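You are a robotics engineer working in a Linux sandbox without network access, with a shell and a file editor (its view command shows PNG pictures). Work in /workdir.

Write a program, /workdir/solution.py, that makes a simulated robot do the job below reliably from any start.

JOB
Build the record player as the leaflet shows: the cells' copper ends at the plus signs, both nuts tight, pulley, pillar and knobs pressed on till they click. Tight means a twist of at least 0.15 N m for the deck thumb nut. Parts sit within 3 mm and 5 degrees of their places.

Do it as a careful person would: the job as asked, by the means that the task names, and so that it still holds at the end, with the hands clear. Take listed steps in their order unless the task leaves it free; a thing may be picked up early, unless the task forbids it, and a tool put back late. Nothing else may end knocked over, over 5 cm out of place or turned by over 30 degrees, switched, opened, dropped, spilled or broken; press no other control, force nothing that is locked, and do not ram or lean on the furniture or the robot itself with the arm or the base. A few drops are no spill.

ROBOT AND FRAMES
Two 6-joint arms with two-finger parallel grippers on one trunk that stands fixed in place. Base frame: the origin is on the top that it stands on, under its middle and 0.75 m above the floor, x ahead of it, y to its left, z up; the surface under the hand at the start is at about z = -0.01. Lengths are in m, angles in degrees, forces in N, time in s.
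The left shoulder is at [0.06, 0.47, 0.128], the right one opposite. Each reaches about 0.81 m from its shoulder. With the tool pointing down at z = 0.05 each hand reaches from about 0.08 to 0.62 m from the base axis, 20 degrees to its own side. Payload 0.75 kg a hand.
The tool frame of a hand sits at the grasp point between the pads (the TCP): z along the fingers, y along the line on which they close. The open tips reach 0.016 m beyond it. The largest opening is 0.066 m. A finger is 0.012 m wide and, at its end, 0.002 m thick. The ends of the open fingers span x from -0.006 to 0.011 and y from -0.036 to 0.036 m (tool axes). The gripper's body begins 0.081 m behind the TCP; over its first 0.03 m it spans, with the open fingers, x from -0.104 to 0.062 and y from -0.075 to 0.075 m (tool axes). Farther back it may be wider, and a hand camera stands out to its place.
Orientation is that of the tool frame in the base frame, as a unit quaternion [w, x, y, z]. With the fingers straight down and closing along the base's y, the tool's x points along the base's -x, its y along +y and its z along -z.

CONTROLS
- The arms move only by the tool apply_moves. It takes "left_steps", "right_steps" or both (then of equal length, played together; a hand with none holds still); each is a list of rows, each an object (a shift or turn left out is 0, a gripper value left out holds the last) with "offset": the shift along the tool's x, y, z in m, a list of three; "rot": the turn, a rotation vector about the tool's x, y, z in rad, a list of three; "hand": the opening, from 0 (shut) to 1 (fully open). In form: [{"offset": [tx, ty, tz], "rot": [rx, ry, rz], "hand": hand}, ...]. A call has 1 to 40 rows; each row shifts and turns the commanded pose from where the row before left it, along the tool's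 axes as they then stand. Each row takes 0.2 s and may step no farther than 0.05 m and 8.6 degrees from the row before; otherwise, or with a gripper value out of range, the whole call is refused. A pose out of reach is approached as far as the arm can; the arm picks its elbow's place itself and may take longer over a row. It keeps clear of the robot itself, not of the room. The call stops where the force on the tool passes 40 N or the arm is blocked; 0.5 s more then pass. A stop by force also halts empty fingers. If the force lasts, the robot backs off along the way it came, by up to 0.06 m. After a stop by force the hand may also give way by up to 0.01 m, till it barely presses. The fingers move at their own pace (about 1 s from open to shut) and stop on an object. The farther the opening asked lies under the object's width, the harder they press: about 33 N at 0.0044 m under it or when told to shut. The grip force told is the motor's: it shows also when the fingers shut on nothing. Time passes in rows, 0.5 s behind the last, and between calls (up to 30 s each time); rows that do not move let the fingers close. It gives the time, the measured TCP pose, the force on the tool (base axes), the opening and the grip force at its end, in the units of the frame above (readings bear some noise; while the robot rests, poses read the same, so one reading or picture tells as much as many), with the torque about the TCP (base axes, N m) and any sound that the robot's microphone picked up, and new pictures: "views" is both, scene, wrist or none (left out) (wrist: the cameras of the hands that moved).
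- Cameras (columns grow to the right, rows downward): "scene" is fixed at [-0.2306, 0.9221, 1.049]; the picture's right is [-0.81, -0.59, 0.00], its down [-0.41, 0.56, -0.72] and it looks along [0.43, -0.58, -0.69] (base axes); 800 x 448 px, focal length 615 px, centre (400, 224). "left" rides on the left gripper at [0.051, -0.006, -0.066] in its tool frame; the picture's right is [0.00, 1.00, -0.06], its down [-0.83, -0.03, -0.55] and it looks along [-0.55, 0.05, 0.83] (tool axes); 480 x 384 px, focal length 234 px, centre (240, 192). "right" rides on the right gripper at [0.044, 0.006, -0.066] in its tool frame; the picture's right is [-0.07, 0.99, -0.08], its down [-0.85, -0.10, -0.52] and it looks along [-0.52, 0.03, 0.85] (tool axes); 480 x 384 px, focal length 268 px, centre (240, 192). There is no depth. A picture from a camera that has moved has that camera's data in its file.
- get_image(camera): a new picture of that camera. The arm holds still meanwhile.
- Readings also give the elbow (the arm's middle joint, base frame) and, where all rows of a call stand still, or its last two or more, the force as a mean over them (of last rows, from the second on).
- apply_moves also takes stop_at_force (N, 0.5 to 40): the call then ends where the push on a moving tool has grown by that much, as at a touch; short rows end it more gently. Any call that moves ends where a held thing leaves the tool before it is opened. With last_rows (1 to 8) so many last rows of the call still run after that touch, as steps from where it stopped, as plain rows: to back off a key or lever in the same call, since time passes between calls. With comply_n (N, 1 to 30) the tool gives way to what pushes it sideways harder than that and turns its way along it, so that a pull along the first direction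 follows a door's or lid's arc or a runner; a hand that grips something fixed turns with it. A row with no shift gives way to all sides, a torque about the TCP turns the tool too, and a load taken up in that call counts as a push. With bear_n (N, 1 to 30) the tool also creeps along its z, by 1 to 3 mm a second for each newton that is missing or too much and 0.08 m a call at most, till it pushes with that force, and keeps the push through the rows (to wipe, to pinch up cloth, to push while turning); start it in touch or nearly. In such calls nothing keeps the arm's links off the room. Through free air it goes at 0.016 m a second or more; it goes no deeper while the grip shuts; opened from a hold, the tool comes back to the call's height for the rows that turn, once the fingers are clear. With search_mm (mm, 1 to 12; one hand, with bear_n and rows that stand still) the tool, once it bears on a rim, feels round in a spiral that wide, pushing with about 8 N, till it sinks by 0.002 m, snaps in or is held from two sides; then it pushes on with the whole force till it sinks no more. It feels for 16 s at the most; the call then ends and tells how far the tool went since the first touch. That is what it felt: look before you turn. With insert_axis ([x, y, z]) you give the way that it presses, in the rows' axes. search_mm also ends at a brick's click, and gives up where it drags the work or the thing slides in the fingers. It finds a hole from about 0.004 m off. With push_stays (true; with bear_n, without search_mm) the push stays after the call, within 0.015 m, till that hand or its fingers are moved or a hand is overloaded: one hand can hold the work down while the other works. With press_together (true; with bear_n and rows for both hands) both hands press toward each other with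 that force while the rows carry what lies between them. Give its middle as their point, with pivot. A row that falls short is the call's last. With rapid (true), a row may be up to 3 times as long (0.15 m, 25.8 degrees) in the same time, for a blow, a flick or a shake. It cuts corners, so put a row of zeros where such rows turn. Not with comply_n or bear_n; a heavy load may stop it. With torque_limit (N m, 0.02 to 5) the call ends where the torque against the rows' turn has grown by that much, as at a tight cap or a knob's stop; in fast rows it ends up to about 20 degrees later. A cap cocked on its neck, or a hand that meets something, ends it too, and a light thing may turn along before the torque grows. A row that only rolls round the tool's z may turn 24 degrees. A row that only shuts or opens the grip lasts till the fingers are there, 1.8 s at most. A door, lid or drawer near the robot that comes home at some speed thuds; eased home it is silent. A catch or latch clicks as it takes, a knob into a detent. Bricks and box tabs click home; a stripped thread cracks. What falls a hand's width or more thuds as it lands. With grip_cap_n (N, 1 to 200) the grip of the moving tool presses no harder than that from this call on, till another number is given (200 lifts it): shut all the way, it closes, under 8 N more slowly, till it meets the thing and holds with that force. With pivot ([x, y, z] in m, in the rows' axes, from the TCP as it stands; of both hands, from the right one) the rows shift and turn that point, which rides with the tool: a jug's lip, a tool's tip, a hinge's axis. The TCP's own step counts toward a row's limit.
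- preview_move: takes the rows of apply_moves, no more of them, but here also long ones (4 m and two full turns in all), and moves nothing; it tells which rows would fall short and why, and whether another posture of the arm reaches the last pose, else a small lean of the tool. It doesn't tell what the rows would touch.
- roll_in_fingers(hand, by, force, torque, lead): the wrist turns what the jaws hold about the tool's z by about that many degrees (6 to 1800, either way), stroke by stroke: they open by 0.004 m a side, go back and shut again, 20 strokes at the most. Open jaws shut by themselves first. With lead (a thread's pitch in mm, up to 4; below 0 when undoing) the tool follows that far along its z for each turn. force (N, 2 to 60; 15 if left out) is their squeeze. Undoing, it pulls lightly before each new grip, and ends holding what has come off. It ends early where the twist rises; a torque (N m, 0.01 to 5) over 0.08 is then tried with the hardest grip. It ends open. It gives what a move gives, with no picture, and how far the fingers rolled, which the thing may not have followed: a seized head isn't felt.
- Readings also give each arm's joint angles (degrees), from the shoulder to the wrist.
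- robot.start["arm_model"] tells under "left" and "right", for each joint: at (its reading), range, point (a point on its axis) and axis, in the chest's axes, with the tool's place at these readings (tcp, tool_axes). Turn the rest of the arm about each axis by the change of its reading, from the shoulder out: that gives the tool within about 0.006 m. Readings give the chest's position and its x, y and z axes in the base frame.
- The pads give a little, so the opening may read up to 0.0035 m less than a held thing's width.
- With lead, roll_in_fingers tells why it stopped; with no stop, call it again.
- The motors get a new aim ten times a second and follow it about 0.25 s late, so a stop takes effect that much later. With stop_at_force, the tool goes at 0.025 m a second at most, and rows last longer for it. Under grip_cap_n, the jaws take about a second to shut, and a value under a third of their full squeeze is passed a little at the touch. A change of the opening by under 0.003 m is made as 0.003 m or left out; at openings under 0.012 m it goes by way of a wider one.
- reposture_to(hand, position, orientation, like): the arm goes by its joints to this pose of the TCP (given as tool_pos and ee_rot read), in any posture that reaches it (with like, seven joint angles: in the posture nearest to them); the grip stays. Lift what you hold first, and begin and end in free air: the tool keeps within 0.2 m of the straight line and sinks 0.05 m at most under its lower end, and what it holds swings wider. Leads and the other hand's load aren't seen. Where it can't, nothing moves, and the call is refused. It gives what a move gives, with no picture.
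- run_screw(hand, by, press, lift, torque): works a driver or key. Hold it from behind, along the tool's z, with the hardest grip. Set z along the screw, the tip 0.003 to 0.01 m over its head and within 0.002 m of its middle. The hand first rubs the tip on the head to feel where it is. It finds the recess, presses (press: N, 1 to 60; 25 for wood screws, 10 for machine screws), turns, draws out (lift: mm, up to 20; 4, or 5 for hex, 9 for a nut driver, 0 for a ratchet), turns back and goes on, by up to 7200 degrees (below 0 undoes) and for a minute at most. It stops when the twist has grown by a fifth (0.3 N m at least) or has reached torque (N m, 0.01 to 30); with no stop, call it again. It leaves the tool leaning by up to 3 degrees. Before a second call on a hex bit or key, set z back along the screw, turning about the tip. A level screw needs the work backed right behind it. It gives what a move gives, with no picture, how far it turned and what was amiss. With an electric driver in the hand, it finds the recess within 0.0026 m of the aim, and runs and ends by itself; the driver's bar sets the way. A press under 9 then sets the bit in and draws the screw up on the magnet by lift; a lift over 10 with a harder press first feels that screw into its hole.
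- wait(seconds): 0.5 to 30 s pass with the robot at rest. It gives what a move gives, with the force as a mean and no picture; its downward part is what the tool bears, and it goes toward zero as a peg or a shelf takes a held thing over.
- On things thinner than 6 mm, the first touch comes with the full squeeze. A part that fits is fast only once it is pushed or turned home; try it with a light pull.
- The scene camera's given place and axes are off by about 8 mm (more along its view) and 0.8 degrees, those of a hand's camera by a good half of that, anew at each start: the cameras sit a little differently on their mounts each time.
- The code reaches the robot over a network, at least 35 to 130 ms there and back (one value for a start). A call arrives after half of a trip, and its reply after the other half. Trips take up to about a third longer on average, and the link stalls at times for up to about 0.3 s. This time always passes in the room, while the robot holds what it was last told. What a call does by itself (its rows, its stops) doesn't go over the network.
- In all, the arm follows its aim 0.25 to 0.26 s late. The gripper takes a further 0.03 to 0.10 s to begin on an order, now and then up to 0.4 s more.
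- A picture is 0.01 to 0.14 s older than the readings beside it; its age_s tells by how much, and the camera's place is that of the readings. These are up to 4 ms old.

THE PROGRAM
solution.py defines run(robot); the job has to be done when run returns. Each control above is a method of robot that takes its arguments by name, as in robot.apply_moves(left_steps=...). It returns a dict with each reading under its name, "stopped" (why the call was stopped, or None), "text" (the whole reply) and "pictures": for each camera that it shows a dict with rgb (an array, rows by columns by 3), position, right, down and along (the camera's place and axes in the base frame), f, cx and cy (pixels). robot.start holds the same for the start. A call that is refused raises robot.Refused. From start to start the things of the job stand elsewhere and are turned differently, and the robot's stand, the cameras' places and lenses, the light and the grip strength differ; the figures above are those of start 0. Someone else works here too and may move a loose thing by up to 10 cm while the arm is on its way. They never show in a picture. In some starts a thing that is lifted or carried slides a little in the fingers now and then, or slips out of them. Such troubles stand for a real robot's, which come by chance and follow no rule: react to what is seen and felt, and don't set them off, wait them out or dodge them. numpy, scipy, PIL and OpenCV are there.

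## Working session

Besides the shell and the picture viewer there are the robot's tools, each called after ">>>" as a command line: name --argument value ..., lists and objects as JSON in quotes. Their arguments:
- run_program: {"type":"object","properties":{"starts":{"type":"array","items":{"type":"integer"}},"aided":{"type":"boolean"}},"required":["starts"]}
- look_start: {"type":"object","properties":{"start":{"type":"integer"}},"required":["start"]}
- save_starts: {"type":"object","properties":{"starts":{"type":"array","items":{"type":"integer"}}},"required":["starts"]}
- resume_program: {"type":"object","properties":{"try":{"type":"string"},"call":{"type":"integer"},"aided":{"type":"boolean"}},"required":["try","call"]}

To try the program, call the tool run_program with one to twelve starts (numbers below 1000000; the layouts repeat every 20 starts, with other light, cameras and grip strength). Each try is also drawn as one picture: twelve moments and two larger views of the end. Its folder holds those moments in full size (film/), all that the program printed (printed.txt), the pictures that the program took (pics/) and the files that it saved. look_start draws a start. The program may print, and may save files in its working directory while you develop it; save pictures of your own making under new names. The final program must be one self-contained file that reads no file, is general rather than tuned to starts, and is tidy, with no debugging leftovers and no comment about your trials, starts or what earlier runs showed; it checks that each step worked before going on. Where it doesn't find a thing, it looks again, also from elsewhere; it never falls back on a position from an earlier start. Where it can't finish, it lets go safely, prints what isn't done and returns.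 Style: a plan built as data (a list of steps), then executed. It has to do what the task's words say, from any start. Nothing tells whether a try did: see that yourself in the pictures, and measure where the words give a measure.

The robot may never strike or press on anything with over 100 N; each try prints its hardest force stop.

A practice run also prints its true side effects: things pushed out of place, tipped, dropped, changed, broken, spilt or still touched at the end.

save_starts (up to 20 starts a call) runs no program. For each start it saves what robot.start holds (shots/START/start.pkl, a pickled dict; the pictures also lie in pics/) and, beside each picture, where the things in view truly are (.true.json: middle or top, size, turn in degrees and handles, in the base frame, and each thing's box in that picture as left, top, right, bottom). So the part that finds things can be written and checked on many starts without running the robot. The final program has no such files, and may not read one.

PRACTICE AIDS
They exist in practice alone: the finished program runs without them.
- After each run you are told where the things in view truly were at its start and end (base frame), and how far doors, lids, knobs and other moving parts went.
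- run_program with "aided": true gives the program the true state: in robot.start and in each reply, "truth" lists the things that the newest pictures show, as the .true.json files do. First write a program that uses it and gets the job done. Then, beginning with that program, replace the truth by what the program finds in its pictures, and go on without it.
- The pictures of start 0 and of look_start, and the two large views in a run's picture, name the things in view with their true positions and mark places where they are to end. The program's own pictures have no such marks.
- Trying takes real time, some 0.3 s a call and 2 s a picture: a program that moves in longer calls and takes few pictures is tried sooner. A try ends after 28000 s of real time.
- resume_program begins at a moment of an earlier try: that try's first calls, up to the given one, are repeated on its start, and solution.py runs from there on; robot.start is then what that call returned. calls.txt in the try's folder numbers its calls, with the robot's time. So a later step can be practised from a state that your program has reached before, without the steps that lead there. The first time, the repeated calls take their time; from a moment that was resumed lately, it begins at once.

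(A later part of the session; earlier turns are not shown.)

```bash
cd /workdir && cat src/30_vision.py src/55_find.py
```

```text
# ---------------------------------------------------------------------------
# Pictures, and fitting shapes to their edges
# ---------------------------------------------------------------------------

OPPONENT = np.array([[1 / 3, 1 / 3, 1 / 3], [0.8, -0.8, 0], [0.35, 0.35, -0.7]], np.float32)


class View:
    """One picture with its camera's pose; `free` marks the pixels that the robot itself does not cover."""

    def __init__(self, rgb, focal, centre, camera_pose):
        self.rgb = np.ascontiguousarray(rgb, np.uint8)
        self.focal, self.centre, self.pose = focal, np.array(centre) - 0.5, camera_pose
        self.free = np.ones(self.rgb.shape[:2], np.uint8)
        self.memo = {}

    def seen_from(self, frame):
        """The same picture with its camera's pose given in another frame."""
        other = copy.copy(self)
        other.pose = inverse(frame) @ self.pose
        return other

    def slopes(self):
        """Colour gradients along columns and rows, and the contrast that counts as a clear edge at each pixel."""
        if "slopes" not in self.memo:
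            colour = cv2.GaussianBlur(self.rgb.astype(np.float32) @ OPPONENT.T, (0, 0), 0.7)
            clear = 1.2 + 0.02 * cv2.GaussianBlur(colour[..., 0], (0, 0), 2.0)
            self.memo["slopes"] = cv2.Scharr(colour, -1, 1, 0) / 32, cv2.Scharr(colour, -1, 0, 1) / 32, clear
        return self.memo["slopes"]

    def edge_field(self):
        """The edges, widened a little, as vectors of twice their normal's direction."""
        if "field" not in self.memo:
            by_column, by_row, clear = self.slopes()
            doubled = ((by_column + 1j * by_row) ** 2).sum(-1)
            self.memo["field"] = ndimage.gaussian_filter(doubled / (abs(doubled) + 1.5 * clear ** 2), 0.7)
        return self.memo["field"]

    def project(self, points):
        local = (points - self.pose[:3, 3]) @ self.pose[:3, :3]
        return local[..., :2] / np.maximum(local[..., 2:], 1e-4) * self.focal + self.centre

    def rays(self, pixels):
        flat = (np.asarray(pixels) - self.centre) / self.focal
        return unit(np.concatenate([flat, np.ones_like(flat[..., :1])], -1)) @ self.pose[:3, :3].T

    def shows(self, points):
        return lookup(self.free, self.project(points)) > 0


def lookup(image, pixels):
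    """The image's values at the nearest pixels; zero outside it."""
    column, row = np.moveaxis(np.rint(np.clip(pixels, -1, 9999)).astype(np.int32), -1, 0)
    height, width = image.shape[:2]
    inside = (column >= 0) & (column < width) & (row >= 0) & (row < height)
    values = image[np.where(inside, row, 0), np.where(inside, column, 0)]
    return values * inside.reshape(inside.shape + (1,) * (image.ndim - 2))


def sample(image, pixels):
    return cv2.remap(image, pixels.astype(np.float32), None, cv2.INTER_CUBIC, borderMode=cv2.BORDER_REPLICATE)


def unhidden(view, shape, where, points, wanted, others):
    """The numbers of those wanted points of a placed shape that nothing hides from the view."""
    eye = apply(inverse(where), view.pose[:3, 3])
    index = np.flatnonzero(wanted & view.shows(apply(where, points)))
    index = index[~shape.hides(points[index], eye)]
    for other in others:
        index = index[~other.hides(apply(where, points[index]), view.pose[:3, 3])]
    return index


def visible_outline(view, shape, where, others=(), reach=2.0):
    """The edge points of a placed shape that the view can show: index, point, image normal and weight."""
    eye = apply(inverse(where), view.pose[:3, 3])
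    points, insets, tangents, weight = shape.outline(eye, (reach + 1.5) / view.focal)
    index = unhidden(view, shape, where, points, weight > 0, others)
    points = (points + insets)[index]
    step = view.project(apply(where, points + 1e-5 * tangents[index])) - view.project(apply(where, points))
    return index, points, unit(np.c_[step[:, 1], -step[:, 0]]), weight[index]


def find_edges(view, pixels, normals, reach):
    """Along each normal, the offset of the likeliest edge and how clear it is (0 to 1)."""
    offsets = np.arange(-int(2 * reach) - 1, int(2 * reach) + 2) / 2
    line = pixels[:, None] + offsets[:, None] * normals[:, None]
    side = np.c_[-normals[:, 1], normals[:, 0]][:, None]
    by_column, by_row, clear = view.slopes()
    by_column, by_row = (sum(sample(g, line + k * side) for k in (-1.2, 0, 1.2)) / 3 for g in (by_column, by_row))
    nx, ny = normals[:, None, :1], normals[:, None, 1:]
    across, along = norm(by_column * nx + by_row * ny), norm(by_row * nx - by_column * ny)
    strength = np.maximum(across - along, 0) / sample(clear, line)
    before, here, after = across[:, :-2], across[:, 1:-1], across[:, 2:]
    strength = (strength * lookup(view.free, line))[:, 1:-1] * (here >= before) * (here > after)
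    found = offsets[1:-1] + 0.25 * (before - after) / np.minimum(before - 2 * here + after, -1e-6)
    appeal = strength / (strength + 2.5) * np.exp(-(offsets[1:-1] / reach) ** 2)
    best = np.arange(len(pixels)), appeal.argmax(1)
    return np.clip(found[best], -reach - 1, reach + 1), strength[best] ** 2 / (strength[best] ** 2 + 0.5)


@dataclass
class Fit:
    pose: np.ndarray
    information: np.ndarray
    support: float      # share of the expected outline that the pictures confirm
    seen: float         # how many outline points were in view
    stretch: float = 0.0        # by what share the shape looks larger than it is modelled


def fit_shape(shape, views, start, trust, reaches=(5, 3, 2, 1.5), others=(), slack=0.0, expected=None):
    """Refine a shape's pose on image edges.

    `trust` is the information matrix of the expected pose, for twists in the shape's frame;
    `slack` is how far each camera may stand off its given place.
    """
    where = start
    expected = start if expected is None else expected
    for reach in reaches:
        terms = []
        for view in views:
            _, points, normals, weight = visible_outline(view, shape, where, others, reach)
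            if len(points) < 4:
                continue
            offset, clear = find_edges(view, view.project(apply(where, points)), normals, reach)
            into = inverse(view.pose) @ where
            local = apply(into, points)
            pull = np.c_[normals, -dot(normals, local[:, :2]) / local[:, 2]] * view.focal / local[:, 2:]
            pull = pull @ into[:3, :3]
            play = normals * slack * view.focal / local[:, 2:]
            terms.append((np.c_[pull, np.cross(points, pull)], play, offset, clear, weight, dot(pull, points)))
        if not terms:
            return Fit(where, np.zeros((6, 6)), 0.0, 0.0)
        offset, clear, weight, growth = (np.concatenate([term[i] for term in terms]) for i in (2, 3, 4, 5))
        jacobian = np.c_[np.vstack([term[0] for term in terms]), block_diag(*(term[1] for term in terms))]
        prior = block_diag(trust, np.eye(2 * len(terms)))
        drift = np.r_[to_twist(inverse(where) @ expected), np.zeros(2 * len(terms))]
        miss = offset
        for width in np.array([0.7, 0.45, 0.3, 0.3]) * reach:
            share = weight * clear / (1 + (miss / width) ** 2) ** 2 / (0.4 * reach) ** 2
            normal = jacobian.T @ (jacobian * share[:, None])
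            step = np.linalg.solve(normal + prior, jacobian.T @ (share * offset) + prior @ drift)
            miss = offset - jacobian @ step
        where = where @ from_twist(step)
    support = np.sum(weight * clear * np.exp(-(miss / 0.9) ** 2)) / np.sum(weight)
    growth -= jacobian @ np.linalg.solve(normal + prior, jacobian.T @ (share * growth))
    return Fit(where, normal[:6, :6], support, np.sum(weight), share * growth @ miss / (share * growth @ growth + 1))


def trusting(where, shift, spin, axes=None):
    """Information matrix for a pose known to within these shifts and spins, given along some axes."""
    into = (np.eye(3) if axes is None else axes).T @ where[:3, :3]
    return block_diag(*(into.T @ np.diag(np.ones(3) / np.square(spread)) @ into for spread in (shift, spin)))
# ---------------------------------------------------------------------------
# Finding things in pictures
# ---------------------------------------------------------------------------

GRID_STEP = 3 * MM
GRID = np.stack(np.meshgrid(np.arange(-0.06, 0.74, GRID_STEP), np.arange(-0.66, 0.66, GRID_STEP), [0.0],
                            indexing="ij"), -1)[:, :, 0]


def peaks(score, apart, count):
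    """The grid places of the highest local maxima."""
    top = (score == ndimage.maximum_filter(score, 2 * int(apart / GRID_STEP) + 1)) & (score > 0)
    return [tuple(cell) for cell in np.argwhere(top)[np.argsort(-score[top])[:count]]]


def level_edges(views, height):
    """Edges on which the views agree at this height, as vectors of twice their direction."""
    total, count = 0.0, 0.5
    for view in views:
        pixels = view.project(GRID + np.multiply.outer(height, EZ))
        shown = cv2.erode(lookup(view.free, pixels), np.ones((3, 3))) * (norm(GRID - view.pose[:3, 3]) < 0.5)
        plan = sample(cv2.GaussianBlur(view.rgb, (0, 0), 1.2), pixels).astype(np.float32) @ OPPONENT.T
        doubled = ((cv2.Sobel(plan, -1, 0, 1) + 1j * cv2.Sobel(plan, -1, 1, 0)) ** 2).sum(-1)
        total, count = total + shown * doubled / (abs(doubled) + 40 ** 2), count + shown
    return ndimage.gaussian_filter(total / count, 1.0)


def rectangles(views, height, half, scales, count=3):
    """Likely level rectangles of this size: the pose of their middle, and their scale."""
    spectrum = np.fft.fft2(level_edges(views, height))
    options = list(itertools.product(scales, np.arange(0, np.pi, 6 / max(half))))
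    corners = np.array([complex(i * half[0], j * half[1]) for i, j in SQUARE]) * MM / GRID_STEP
    sides = np.roll(corners, -1) - corners
    border = corners + np.linspace(0, 1, 200)[:, None] * sides
    best, choice = np.zeros(spectrum.shape), np.zeros(spectrum.shape, int)
    for index, (scale, yaw) in enumerate(options):
        cells, template = np.rint(border * scale * np.exp(1j * yaw)), np.zeros_like(spectrum)
        np.add.at(template, (cells.real.astype(int), cells.imag.astype(int)),
                  np.broadcast_to(-(sides * np.exp(1j * yaw)) ** 2 / abs(sides), cells.shape))
        score = np.fft.ifft2(spectrum * np.fft.fft2(template).conj()).real
        best, choice = np.maximum(best, score), np.where(score > best, index, choice)
    return [(pose(GRID[cell] + height * EZ, turn(options[choice[cell]][1] * EZ)), options[choice[cell]][0])
            for cell in peaks(best, 0.03, count)]


def circles(views, height, radius):
    """For each grid place, how well the views show a level circle round it."""
    reach = np.arange(-int(radius / GRID_STEP) - 2, int(radius / GRID_STEP) + 3)
    offset = reach[:, None] + 1j * reach
    band = np.exp(-(abs(offset) - radius / GRID_STEP) ** 2)
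    return ndimage.correlate(level_edges(views, height), band * np.exp(2j * np.angle(offset)) / band.sum()).real


def nearest_views(views, points, count):
    """The views that show most of these points, and largest."""
    points = np.reshape(points, (-1, 3))
    worth = [np.mean(view.shows(points) / norm(points - view.pose[:3, 3])) for view in views]
    return [views[i] for i in np.argsort(worth)[::-1][:count] if worth[i] > 0]


class Palette:
    """Tells how surely a pixel shows a paint rather than the usual colours of the workplace."""

    LOW, STEP, SIZE = np.array([-1.1, -1.7, -2.2]), np.array([0.06, 0.06, 0.15]), (46, 46, 24)

    def __init__(self, views, board_points, table_points):
        def colours(view, points):
            return lookup(view.rgb, view.project(points[view.shows(points)]))

        self.grey = {arm: np.median(np.vstack([colours(view, board_points) for view in views if view.arm is arm]), 0)
                     for arm in {view.arm for view in views}}
        seen = np.concatenate([self.bins(colours(view, table_points), view.arm) for view in views])
        usual = ndimage.gaussian_filter(np.bincount(seen, minlength=np.prod(self.SIZE)).reshape(self.SIZE) / len(seen), 0.7)
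        centres = self.LOW + self.STEP * np.indices(self.SIZE).reshape(3, -1).T
        self.odds = np.array([np.exp(-0.5 * norm((centres - mean) / spread) ** 2) for mean, spread in PAINTS.values()])
        self.odds /= self.odds.sum(1, keepdims=True)
        self.odds = (self.odds / (self.odds + 2 * usual.ravel() + 2e-5)).astype(np.float32)

    def bins(self, rgb, arm):
        tint = np.log(rgb / self.grey[arm] + 0.06) @ np.array([[1, -1, 0], [0, -1, 1], [1 / 3] * 3]).T
        index = np.rint((tint - self.LOW) / self.STEP).astype(int)
        return np.ravel_multi_index(tuple(np.moveaxis(index, -1, 0)), self.SIZE, mode="clip").astype(np.uint16)

    def sureness(self, view, pixels, paint):
        if "bins" not in view.memo:
            view.memo["bins"] = self.bins(cv2.GaussianBlur(view.rgb, (0, 0), 0.7), view.arm)
        return self.odds[paint, lookup(view.memo["bins"], pixels)]


def likely_places(kind, scale, views, palette, ground, allowed, count):
    """Grid places at which most views show this kind's colour or rim."""
    size, paint = kind.mark[3] * MM / GRID_STEP, list(PAINTS).index(kind.paint)
    points = GRID + (ground + min(kind.mark[3], 13) * MM)[..., None] * EZ
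    total, weight = 0.0, 3.0
    for view in views:
        pixels = view.project(points)
        shown = lookup(view.free, pixels)
        sure = palette.sureness(view, pixels, paint) * shown
        worth = shown * np.maximum(1 / norm(points - view.pose[:3, 3]) ** 2 - 4, 0)
        total += worth * (cv2.GaussianBlur(sure, (0, 0), 0.55 * size) - cv2.GaussianBlur(sure, (0, 0), 1.4 * size))
        weight += worth
    score = total / weight
    if kind.rim:
        score += 0.4 * circles(views, ground + kind.rim[1] * scale * MM, kind.rim[0] * scale * MM)
    return [points[cell] for cell in peaks(score * allowed - 0.02, 1.2 * kind.mark[3] * MM, count)]


def likeness(shape, views, palette, where, shifts=np.zeros((1, 3)), others=()):
    """For each shift of the pose, how well the edges and how well the colours agree with the views (0 to 1)."""
    edges, edge_count, colours, colour_count = np.zeros(len(shifts)), 5.0, np.zeros(len(shifts)), 2.0
    middle = apply(where, shape.middle)
    for view in views:
        moves = (view.project(middle + shifts) - view.project(middle))[:, None]
        _, points, normals, weight = visible_outline(view, shape, where, others)
        found = lookup(view.edge_field(), view.project(apply(where, points)) + moves)
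        edges, edge_count = edges + (found * (normals @ (1, -1j)) ** 2).real @ weight, edge_count + weight.sum()
        eye = apply(inverse(where), view.pose[:3, 3])
        facing = dot(unit(eye - shape.skin[:, :3]), shape.skin[:, 3:6])
        index = unhidden(view, shape, where, shape.skin[:, :3], (facing > 0.3) & (shape.skin[:, 6] != STEEL), others)
        pixels = view.project(apply(where, shape.skin[index, :3])) + moves
        colours += palette.sureness(view, pixels, shape.skin[index, 6].astype(int)) @ facing[index]
        colour_count += facing[index].sum()
    return edges / edge_count, colours / colour_count


def stances(kind):
    """The rotations to try for a loose part, and for each whether it lies flat."""
    for tilt in kind.tilts:
        count = 1 + int(17 * abs(np.sin(tilt * DEG))) if kind.is_round else 7 + int(norm(kind.mark[:2]))
        for rotation in about(2, np.arange(count) * 2 * np.pi / count) @ about(1, tilt * DEG):
            yield rotation, tilt % 90 == 0


def resting(shape, rotation, place):
    """The pose at which a shape so turned has its origin over the place and its lowest point level with it."""
    return pose(place - (shape.edges[:, :3] @ rotation[2]).min() * EZ, rotation)


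def recognise(kind, shape, views, palette, place, floors, others=(), expected=()):
    """The best score and pose of a part whose mark is near this place; some poses may be expected."""
    span = int(np.clip(kind.mark[3] / 3, 4, 12))
    steps = np.arange(-span, span + 1) * 1.8 * MM
    guesses = {True: [], False: []}
    for rotation, flat in stances(kind):
        lifts = np.unique(floors) if flat else np.arange(min(floors), max(floors) + 2 * MM, 3 * MM)
        shifts = np.array(list(itertools.product(steps, steps, lifts - lifts[0])))
        where = resting(shape, rotation, np.r_[(place - rotation @ kind.mark[:3] * shape.unit)[:2], lifts[0]])
        edges, colours = likeness(shape, views[:4], palette, where, shifts, others)
        score = edges + 0.4 * colours
        guesses[flat].append((score.max(), shifted(where, shifts[score.argmax()])))
    found = []
    for options, count, shift, spin, worth in ((guesses[True], 3, (3, 3, 1), (0.3, 0.3, 6), 1.0),
                                               (guesses[True] + guesses[False], 3, 3, 8, 0.85)):
        for where in [*expected, *(guess[1] for guess in sorted(options, key=lambda guess: -guess[0])[:count])]:
            trust = trusting(where, np.multiply(shift, MM), np.radians(spin))
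            fit = fit_shape(shape, views, where, trust, (4, 3, 2.5, 2, 1.5), others, 0.6 * MM)
            found.append((worth * rating(kind, shape, views, palette, fit, others), fit.pose))
    return max(found, key=lambda option: option[0])


def spill(kind, shape, view, palette, where):
    """How much of the part's colour shows just outside its outline."""
    hull = cv2.convexHull(view.project(apply(where, shape.edges[:, :3])).astype(np.float32))[:, 0]
    out = about(2, np.arange(24) * np.pi / 12)[:, :2, 0]
    margin = 1 + 1.2 * MM * view.focal / norm(where[:3, 3] - view.pose[:3, 3])
    return palette.sureness(view, hull[(hull @ out.T).argmax(0)] + margin * out, list(PAINTS).index(kind.paint)).mean()


def rating(kind, shape, views, palette, fit, others=()):
    colours = likeness(shape, views, palette, fit.pose, others=others)[1][0]
    beyond = np.mean([spill(kind, shape, view, palette, fit.pose) for view in views])
    return fit.support * np.sqrt(max(colours - (0.4 if kind.paint == "dark" else 1) * beyond, 0))


STEEL = list(PAINTS).index("steel")


@dataclass(eq=False)
class Thing:
    kind: Kind
    shape: Shape
    pose: np.ndarray

    @property
    def middle(self):
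        return apply(self.pose, self.shape.middle)

    def distance(self, points):
        return self.shape.distance(apply(inverse(self.pose), points))

    def hides(self, points, eye):
        return self.shape.hides(apply(inverse(self.pose), points), apply(inverse(self.pose), eye))
```

```bash
cd /workdir && cat dev/build.sh dev/ed.py dev/harness.py dev/log.py body.py dev/core.py dev/show.py dev/both.sh dev/t_route.py
```

```text
cd /workdir; python3 - "$@" <<'PY'
import glob,sys
open('solution.py','w').write('\n\n\n'.join(open(f).read().strip('\n') for f in sorted(glob.glob('src/*.py'))+sys.argv[1:])+'\n')
PY
def sub(f,a,b):
    s=open(f).read(); assert s.count(a)==1,(f,a,s.count(a)); open(f,'w').write(s.replace(a,b))
def cut(f,a,b,new):
    s=open(f).read(); i=s.index(a); j=s.index(b,i) if b else len(s); open(f,'w').write(s[:i]+new+s[j:])
import pickle, time
np.set_printoptions(precision=2,suppress=True,linewidth=200)
def say(*a):
    with open('out.txt','a') as f: print(*a,file=f)
def restore(arms,d):
    sc=Scene.__new__(Scene); s=d['unit']/MM; sc.unit=d['unit']; K={k.name:k for k in KINDS+(CASE,DECK)}
    sc.shapes={k:k.build(Shape(s,max(2.0,k.mark[3]/20))) for k in KINDS}
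    sc.parts=[Thing(K[n],sc.shapes.get(K[n]) or K[n].build(Shape(s)),p) for n,p in d['parts']]; sc.case,sc.deck=sc.parts[:2]
    sc.board=Thing(BOARD,BOARD.build(Shape(s)),d['board']); sc.table=sc.board.pose[2,3]-12*sc.unit
    L=Shape(); L.solids=d['leaf'][0]; sc.fixtures=[sc.board,Thing(None,L,d['leaf'][1]),robot_body(arms)]
    sc.palette=Palette.__new__(Palette); sc.palette.odds=d['odds'].astype(np.float32); sc.palette.grey={}
    for a in arms: a.zero_error,a.stand_error,a.wrist_error,a.mount,sc.palette.grey[a]=d['arms'][a.name]
    sc.clutter=d.get('clutter'); sc.built=[sc.parts[i] for i in d.get('built',[0])]
    return sc
_send=Arm.send
def send(self,aims,*a,**k):
    q0,a0=self.joints,self.aim
    try: _send(self,aims,*a,**k)
    finally:
        with open('moves.pkl','ab') as f: pickle.dump((self.name,q0,a0,np.array(aims),self.joints,self.force,self.torque,self.opening,self.squeeze,k),f)
Arm.send=send
def keep(tag,view,**extra):
    with open('views.pkl','ab') as f: pickle.dump(dict(tag=tag,hand=view.arm.name,rgb=view.rgb,f=view.focal,pose=view.pose,tool=view.tool,free=view.free,opening=view.opening,**extra),f)
def dump(sc,arms):
    return dict(built=[sc.parts.index(p) for p in sc.built],arms={a.name:(a.zero_error,a.stand_error,a.wrist_error,a.mount,sc.palette.grey[a]) for a in arms},clutter=sc.clutter.astype(np.float32),unit=sc.unit,board=sc.board.pose,leaf=(sc.fixtures[1].shape.solids,sc.fixtures[1].pose),parts=[(p.kind.name,p.pose) for p in sc.parts],odds=sc.palette.odds.astype(np.float16))
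CTX=dict(ref=None,tag='',n=0,t=0,b=None,pic=-1)
def mm(v): return '['+' '.join('%.1f'%x for x in np.ravel(v)/MM)+']'
def nn(v): return '['+' '.join('%.1f'%x for x in np.ravel(v))+']'
class Tap:
    def __init__(s,r): s.r=r; s.start=r.start; s.Refused=r.Refused
    def __getattr__(s,k):
        def f(**a):
            CTX['n']+=1; rep=getattr(s.r,k)(**a); CTX['t']=rep.get('t',CTX['t'])
            if rep.get('truth'): CTX['truth']=rep['truth']
            if k!='get_image':
                odd=[l for l in rep['text'].splitlines() if not l.startswith(('left_','right_','left joints','right joints','chest','t:','truth','{','Moved','Done','moved'))and l.strip()]
                for l in odd:
                    key=''.join(c for c in l if not c.isdigit())
                    if 'heard' in l.lower() or 'click' in l or rep['stopped'] or key not in CTX: say('   TEXT',l.replace('; the commanded pose is now the measured one','')[:200]); CTX[key]=1
            return rep
        return f
def wrapm(cls,name,after=None,before=None):
    old=getattr(cls,name)
    def f(*a,**k):
        s=before(*a,**k) if before else None
        r=old(*a,**k)
        if after: after(s,r,*a,**k)
        return r
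    setattr(cls,name,f)
_fit=fit_shape
def fit_shape(*a,**k):
    CTX['fit']=r=_fit(*a,**k); return r
_rec=recognise
def recognise(*a,**k):
    r=_rec(*a,**k); CTX['score']=r[0]; return r
def _pic(s,v,arm):
    b=CTX['b']; CTX['pic']+=1
    keep(CTX['tag'],v,joints=v.joints,held=arm.held and arm.held.kind.name,grip=arm.grip,truth=CTX.get('truth'),unit=b.scene and b.scene.unit,parts=b.scene and [(p.kind.name,p.pose) for p in b.scene.parts])
wrapm(Arm,'picture',_pic)
def _nudge(s,r,arm,aims,force):
    if CTX['ref'] is not None: say('      c',mm(arm.tool[:3,3]-CTX['ref'][:3,3]),('+' if np.ndim(aims)==1 else '')+'%.0f'%norm(force),'%.0f'%arm.force[2])
wrapm(Arm,'nudge',_nudge)
def _b(self,arm,mouth,*a): CTX['ref']=mouth; CTX['pecks']=0
wrapm(Arm,'advance',lambda s,r,*a:CTX.update(pecks=CTX.get('pecks',0)+1))
wrapm(Builder,'feel_in',lambda s,r,self,arm,mouth,*a:say('  IN' if r else '  NOT IN','pecks',CTX['pecks'],'at',mm(arm.tool[:3,3]-mouth[:3,3]),'lean %.0f'%(angle(mouth[:3,2],-EZ)/DEG)),_b)
wrapm(Builder,'bear_on',lambda s,r,self,arm,goal,way,limit:say('  bore',limit,'click' if r else '','went %.1f left %.1f F %.0f'%((arm.tool-s)[:3,3]@way/MM,(goal-arm.tool)[:3,3]@way/MM,-arm.force@way)),lambda self,arm,*a:(CTX.update(ref=arm.tool) if CTX['ref'] is None else 0,arm.tool)[1])
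wrapm(Handler,'travel',None,lambda *a,**k:CTX.update(ref=None))
wrapm(Scene,'measure',lambda s,r,self,part,*a:say('  measure',part.kind.name,'' if r else 'FAILED','%.2f'%(CTX['fit'].support if part.kind in OUTLINES else CTX['score']),'moved',mm(part.middle-s),'tilt %.0f'%(angle(part.pose[:3,2],EZ)/DEG),'pic',CTX['pic']),lambda self,part,*a:part.middle)
wrapm(Scene,'find_again',lambda s,r,self,part,*a:say('  find_again',part.kind.name,r,'moved',mm(part.middle-s),'pic',CTX['pic']),lambda self,part,*a:part.middle)
wrapm(Builder,'rise',lambda s,r,self,step,part:r is not None and (say('  rise %.1f'%(r/MM)),tell(self,part.kind.name)))
wrapm(Handler,'follow_up',lambda s,r,self,arm,part:say('    follow',mm(part.middle-s),'%.2f'%CTX['fit'].support,'pic',CTX['pic']),lambda self,arm,part:part.middle)
wrapm(Handler,'pick',lambda s,r,self,arm,part,hold,grip:say('  picked',arm.name,'lean %.0f'%(angle(arm.tool[:3,2],-EZ)/DEG),'off',mm((arm.grip@grip)[:3,3]),'w %.1f/%.1f %.0fN'%(arm.opening/MM,hold.width*self.scene.unit/MM,arm.squeeze)))
wrapm(Handler,'put_down',None,lambda self,arm,where:say('  put down at',mm(where[:3,3]),'tilt %.0f'%(angle(where[:3,2],EZ)/DEG)))
wrapm(Handler,'check_grip',lambda s,r,self,arm,view:say('    grip moved',mm(apply(arm.grip,np.multiply(arm.hold.middle,self.scene.unit))-apply(s,np.multiply(arm.hold.middle,self.scene.unit))),nn(rotvec(arm.grip[:3,:3]@s[:3,:3].T)/DEG),'pic',CTX['pic']),lambda self,arm,view:arm.grip)
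wrapm(Scene,'sight',lambda s,r,self,th,views:say('    sight',th.kind.name,'%.2f'%CTX['fit'].support,mm(apply(th.pose@inverse(s)-np.eye(4),views[0].tool[:3,3]))),lambda self,th,views:th.pose)
def _step(self,step):
    CTX['tag']=step.what; say('STEP',PLAN.index(step),step.what,'call',CTX['n'],'t',CTX['t'],'real %d'%(time.time()-CTX.setdefault('t0',time.time())))
    d=dump(self.scene,self.arms)
    if 'dumped' in CTX: del d['odds'],d['clutter']
    CTX['dumped']=1
    with open('states.pkl','ab') as f: pickle.dump(dict(d,step=PLAN.index(step),call=CTX['n']),f)
wrapm(Builder,'carry_out',None,_step)
_send2=Arm.send
def send(self,aims,*a,**k):
    try: _send2(self,aims,*a,**k)
    finally:
        if 'torque_limit' in k or CTX.get('tightening'): say('      n roll %.1f twist %.2f'%(self.joints[5]/DEG,self.twist),nn(self.force),'w%.1f %.0fN'%(self.opening/MM,self.squeeze),mm(apply(self.tool,BETWEEN_PADS)))
Arm.send=send
wrapm(Builder,'tighten',lambda s,r,self,arm,w:(CTX.update(tightening=0),say('  tighten',r,'twist %.2f'%arm.twist,'after %.0f deg'%((arm.joints[5]-s)/DEG))),lambda self,arm,w:(CTX.update(tightening=1),arm.joints[5])[1])
wrapm(Handler,'__init__',None,lambda self,r:CTX.update(b=self))
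def print(*a,file=None,_p=print):
    if file: _p(*a,file=file)
    else: say('>>',*a)
def which_start(robot):
    return next(n for n in range(20) if np.allclose(pickle.load(open(f'/workdir/shots/{n}/start.pkl','rb'))['left_tool_pos'],robot.start['left_tool_pos'],atol=3e-4))
def tell(b,name,arm=None):
    if arm: arm.picture()
    T=CTX.get('truth') or []; c=[t for t in T if 'case' in t['name']] or CTX.get('case'); CTX['case']=c
    for t in T:
        if t['name'].endswith({'knob':'cap','deck':'plate','idler':'wheel'}.get(name,name)) and c and norm(np.subtract(t['centre'],c[0]['centre']))<.16:
            M=inverse(pose(np.r_[c[0]['centre'][:2],c[0]['foot_top_z'][0]],turn(EZ*c[0]['yaw']*DEG)))
            say('  truth',name,nn(apply(M,t['centre'])/b.scene.unit),'tilt',t['tilt'],'yaw',t['yaw'],'case',c[0]['centre'][:2],c[0]['yaw'])
def run(robot):
    b=Builder(Tap(robot)); st=which_start(robot); sc=b.scene=restore(b.arms,pickle.load(open(f'/workdir/tmp/scene{st}.pkl','rb')))
    todo={4:[2,3],6:[2,3],1:[2,3],14:[2,3],9:[4,5],16:[4,6],0:[4,7,13],12:[4,9,10],13:[4,7,13],2:[0,1,4],18:[0,4],3:[1,4,8]}[st]
    if st in (1,14): object.__setattr__(CELL.holds[0],'bite',2)
    for i in todo:
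        try: b.carry_out(PLAN[i])
        except Trouble as e:
            say('TROUBLE',e); return
def _lim(*a):
    if CTX['t']>270: raise SystemExit
wrapm(Builder,'bring',None,_lim); wrapm(Builder,'tamp',None,_lim); wrapm(Builder,'screw_down',None,_lim); wrapm(Handler,'seek',None,_lim)
import glob,sys,pickle,json,time,os
sys.path[:0]=['/workdir/tmp']
from mont import mont
for f in sorted(glob.glob('/workdir/src/*.py')): exec(compile(open(f).read(),f,'exec'),globals())
np.set_printoptions(precision=2,suppress=True,linewidth=200)
def truth(st):
    seen={}
    for c in ['scene','left','right']:
        for t in json.load(open(f'/workdir/shots/{st%20}/pics/000_{c}.true.json'))['things']: seen[(t['name'],tuple(t['centre']))]=t
    return list(seen.values())
def overlay(view,items,size=None,k=2,flip=True,pad=1.25,others=(),dots=True):
    pts=[]
    for sh,T in items:
        i,p,n,w=visible_outline(view,sh,T,others); pts.append(view.project(apply(T,p)))
    H,W=view.rgb.shape[:2]
    if size and len(pts[0]):
        lo,hi=pts[0].min(0),pts[0].max(0); c=(lo+hi)/2; k=size/((hi-lo).max()*pad+6); out=(size,size)
    elif size: c=np.array([W-1,H-1])/2; k=size/W; out=(size,size)
    else: c=np.array([W-1,H-1])/2; out=(int(W*k),int(H*k))
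    s=-k if flip else k; o=(np.array(out)-1)/2-s*c
    src=view.rgb[...,::-1].copy(); src[...,0]=np.where(view.free>0,src[...,0],src[...,0]//2+60)
    im=cv2.warpAffine(src,np.array([[s,0,o[0]],[0,s,o[1]]]),out,flags=cv2.INTER_CUBIC)
    for P,col in zip(pts if dots else [],itertools.cycle([(0,255,0),(255,0,255),(255,255,0),(0,128,255)])):
        for u in P*s+o: cv2.circle(im,tuple((u*16).astype(int)),14,col,-1,cv2.LINE_AA,4)
    return im
class FakeRobot:
    def __init__(s,st): s.start=pickle.load(open(f'/workdir/shots/{st}/start.pkl','rb'))
def load_survey(st):
    rb=FakeRobot(st); arms={h:Arm(rb,h) for h in HANDS}; views=[]
    f=sorted(glob.glob(f'/workdir/runs/*_start{st}/survey.pkl'))[-1]
    for h,q,o,p,t in pickle.load(open(f,'rb')):
        a=arms[h]; a.joints,a.opening=q,o
        v=HandView(a,p); v.given=pose(p['position'],np.transpose([p['right'],p['down'],p['along']])); views.append(v)
    return rb,arms,views
def load_cal(st):
    rb,arms,views=load_survey(st); c,pts=pickle.load(open(f'/workdir/tmp/cal{st}.pkl','rb'))
    for h in HANDS: arms[h].zero_error,arms[h].mount=c[h]
    for v in views: v.place()
    return rb,arms,views,pts
def ortho(views,z,step=.0015,x=(.68,0),y=(.56,-.56),far=.45):
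    g=np.stack(np.meshgrid(np.arange(*x,-step),np.arange(*y,-step),[z],indexing='ij'),-1)[:,:,0].astype(np.float32); S=[]
    for v in views:
        u=v.project(g); im=sample(v.rgb,u).astype(np.float16); im[(lookup(v.free,u)==0)|(norm(g-v.pose[:3,3])>far)]=np.nan; S.append(im)
    S=np.sort(np.array(S),0); n=np.isfinite(S).sum(0)
    return np.nan_to_num(np.take_along_axis(S,(n//2)[None],0)[0]).astype(np.uint8)[...,::-1].copy()
NAMES={'record player case':CASE,'deck plate':DECK,'turntable motor':MOTOR,'small loudspeaker':SPEAKER,'baby cell':CELL,'idler wheel':IDLER,'turntable platter':PLATTER,'tone arm':TONE_ARM,'counterweight':WEIGHT,'deck thumb nut':NUT,'motor pulley':PULLEY,'tone arm pillar':PILLAR,'push-on control cap':KNOB}
def truth_map(T,case):
    c=[t for t in T if t['name']=='record player case'][0]
    return case@inverse(pose(np.r_[c['centre'][:2],c['foot_top_z'][0]],turn(EZ*c['yaw']*DEG)))
def records(f):
    out=[]
    with open(f,'rb') as h:
        while True:
            try: out.append(pickle.load(h))
            except EOFError: return out
def as_view(r):
    v=View(r['rgb'],r['f'],(240,192),r['pose']); v.free=r['free']; return v
KN={k.name:k for k in KINDS+(CASE,DECK)}
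def misfits(views,plates):
    out=[]
    for v in views:
        o=[]
        for th in plates:
            i,p,n,w=visible_outline(v,th.shape,th.pose,[x for x in plates[:2] if x is not th],5)
            if len(p)>8:
                off,cl=find_edges(v,v.project(apply(th.pose,p)),n,5); o.append((n,off,cl*w))
        x=np.zeros(2)
        if o:
            n,off,w=(np.concatenate(c) for c in zip(*o))
            for k in range(6):
                W=w/(1+((off-n@x)/1)**2)**2; x=np.linalg.solve(n.T@(n*W[:,None])+np.eye(2)*.3,n.T@(W*off))
        out.append(norm(x))
    return np.array(out)
exec(open('/workdir/dev/core.py').read())
# usage: show.py cols size  run:pic[:kind] ...   (kind: crop on that part; "-" no overlay)
import functools
@functools.cache
def recs(r): return records(glob.glob(f'/workdir/runs/{r.split("/")[0]}_start{r.split("/")[1]}/views.pkl')[0])
def draw(spec,size):
    r,n,*k=spec.split(':'); R=recs(r)[int(n)]; v=as_view(R); v.rgb=(255*(v.rgb/255)**.7).astype(np.uint8); k=k[0] if k else ''
    items=[(nm,KN[nm].build(Shape(R['unit']/MM)),p) for nm,p in R['parts'] or []]
    if R['held']: items.insert(0,(R['held'],KN[R['held']].build(Shape(R['unit']/MM)),R['tool']@R['grip']))
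    items.sort(key=lambda i:(not i[0].startswith(k.strip('-') or '?'),norm(apply(i[2],i[1].middle)-R['tool'][:3,3])))
    it=[i[1:] for i in items]
    if k.strip('-'):
        im=overlay(v,it,size,pad=1.7,dots='-' not in k)
    else: im=overlay(v,it,k=size/384,dots='-' not in k)
    return cv2.putText(im,spec,(3,14),0,.45,(0,255,255))
if __name__=='__main__': mont([draw(s,int(sys.argv[2])) for s in sys.argv[3:]],int(sys.argv[1]),'/workdir/tmp/a.png')
export OMP_NUM_THREADS=1 OPENBLAS_NUM_THREADS=1; cd /workdir
python3 $1 0 1 2 3 4 6 > tmp/o1 2>&1 & python3 $1 9 12 13 14 16 18 > tmp/o2 2>&1; wait; cat tmp/o1 tmp/o2
exec(open('/workdir/dev/core.py').read()); exec(open('/workdir/dev/harness.py').read())
class Dry(Builder):
    def pick(s,arm,part,hold,grip):
        arm.held,arm.grip,arm.opening=part,inverse(grip),hold.width*s.scene.unit-.0015; s.s+='%s%d'%(arm.name[0],angle((part.pose@grip)[:3,2],-EZ)/DEG+.5)
    def to(s,arm,w): s.s+='>%d'%(angle((w@inverse(arm.grip))[:3,2],-EZ)/DEG+.5); arm.held.pose=w; arm.held=None
    def put_down(s,arm,w): s.to(arm,s.best_turn(arm,[w],.012*EZ))
    def insert(s,arm,step,w): s.to(arm,w)
    def press(s,*a): return True
for st in map(int,sys.argv[1:]):
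    rb=FakeRobot(st); b=Dry.__new__(Dry); b.arms=A=[Arm(rb,h) for h in HANDS]; sc=b.scene=restore(A,pickle.load(open(f'/workdir/tmp/scene{st}.pkl','rb'))); o=[]; t0=time.time()
    for step in PLAN:
        if not [p for p in sc.parts if p.kind is step.kind and p not in sc.built]: continue
        part=b.choose(step); b.s=''
        try:
            for k in range(4):
                if b.bring(step,part): break
            if step.fit is THREAD: a,h,g=b.grip_in_place(part,4); b.s+='(%s%d)'%(a.name[0],angle((part.pose@g)[:3,2],-EZ)/DEG+.5)
        except Trouble as e: b.s+='!!'
        for a in A: a.held=None
        part.pose=b.seats(step,part)[0]; sc.built.append(part)
        if b.s[1:]!='0>0': o.append(step.kind.name[:3]+':'+b.s)
    print(st,'%ds'%(time.time()-t0),*o)
```

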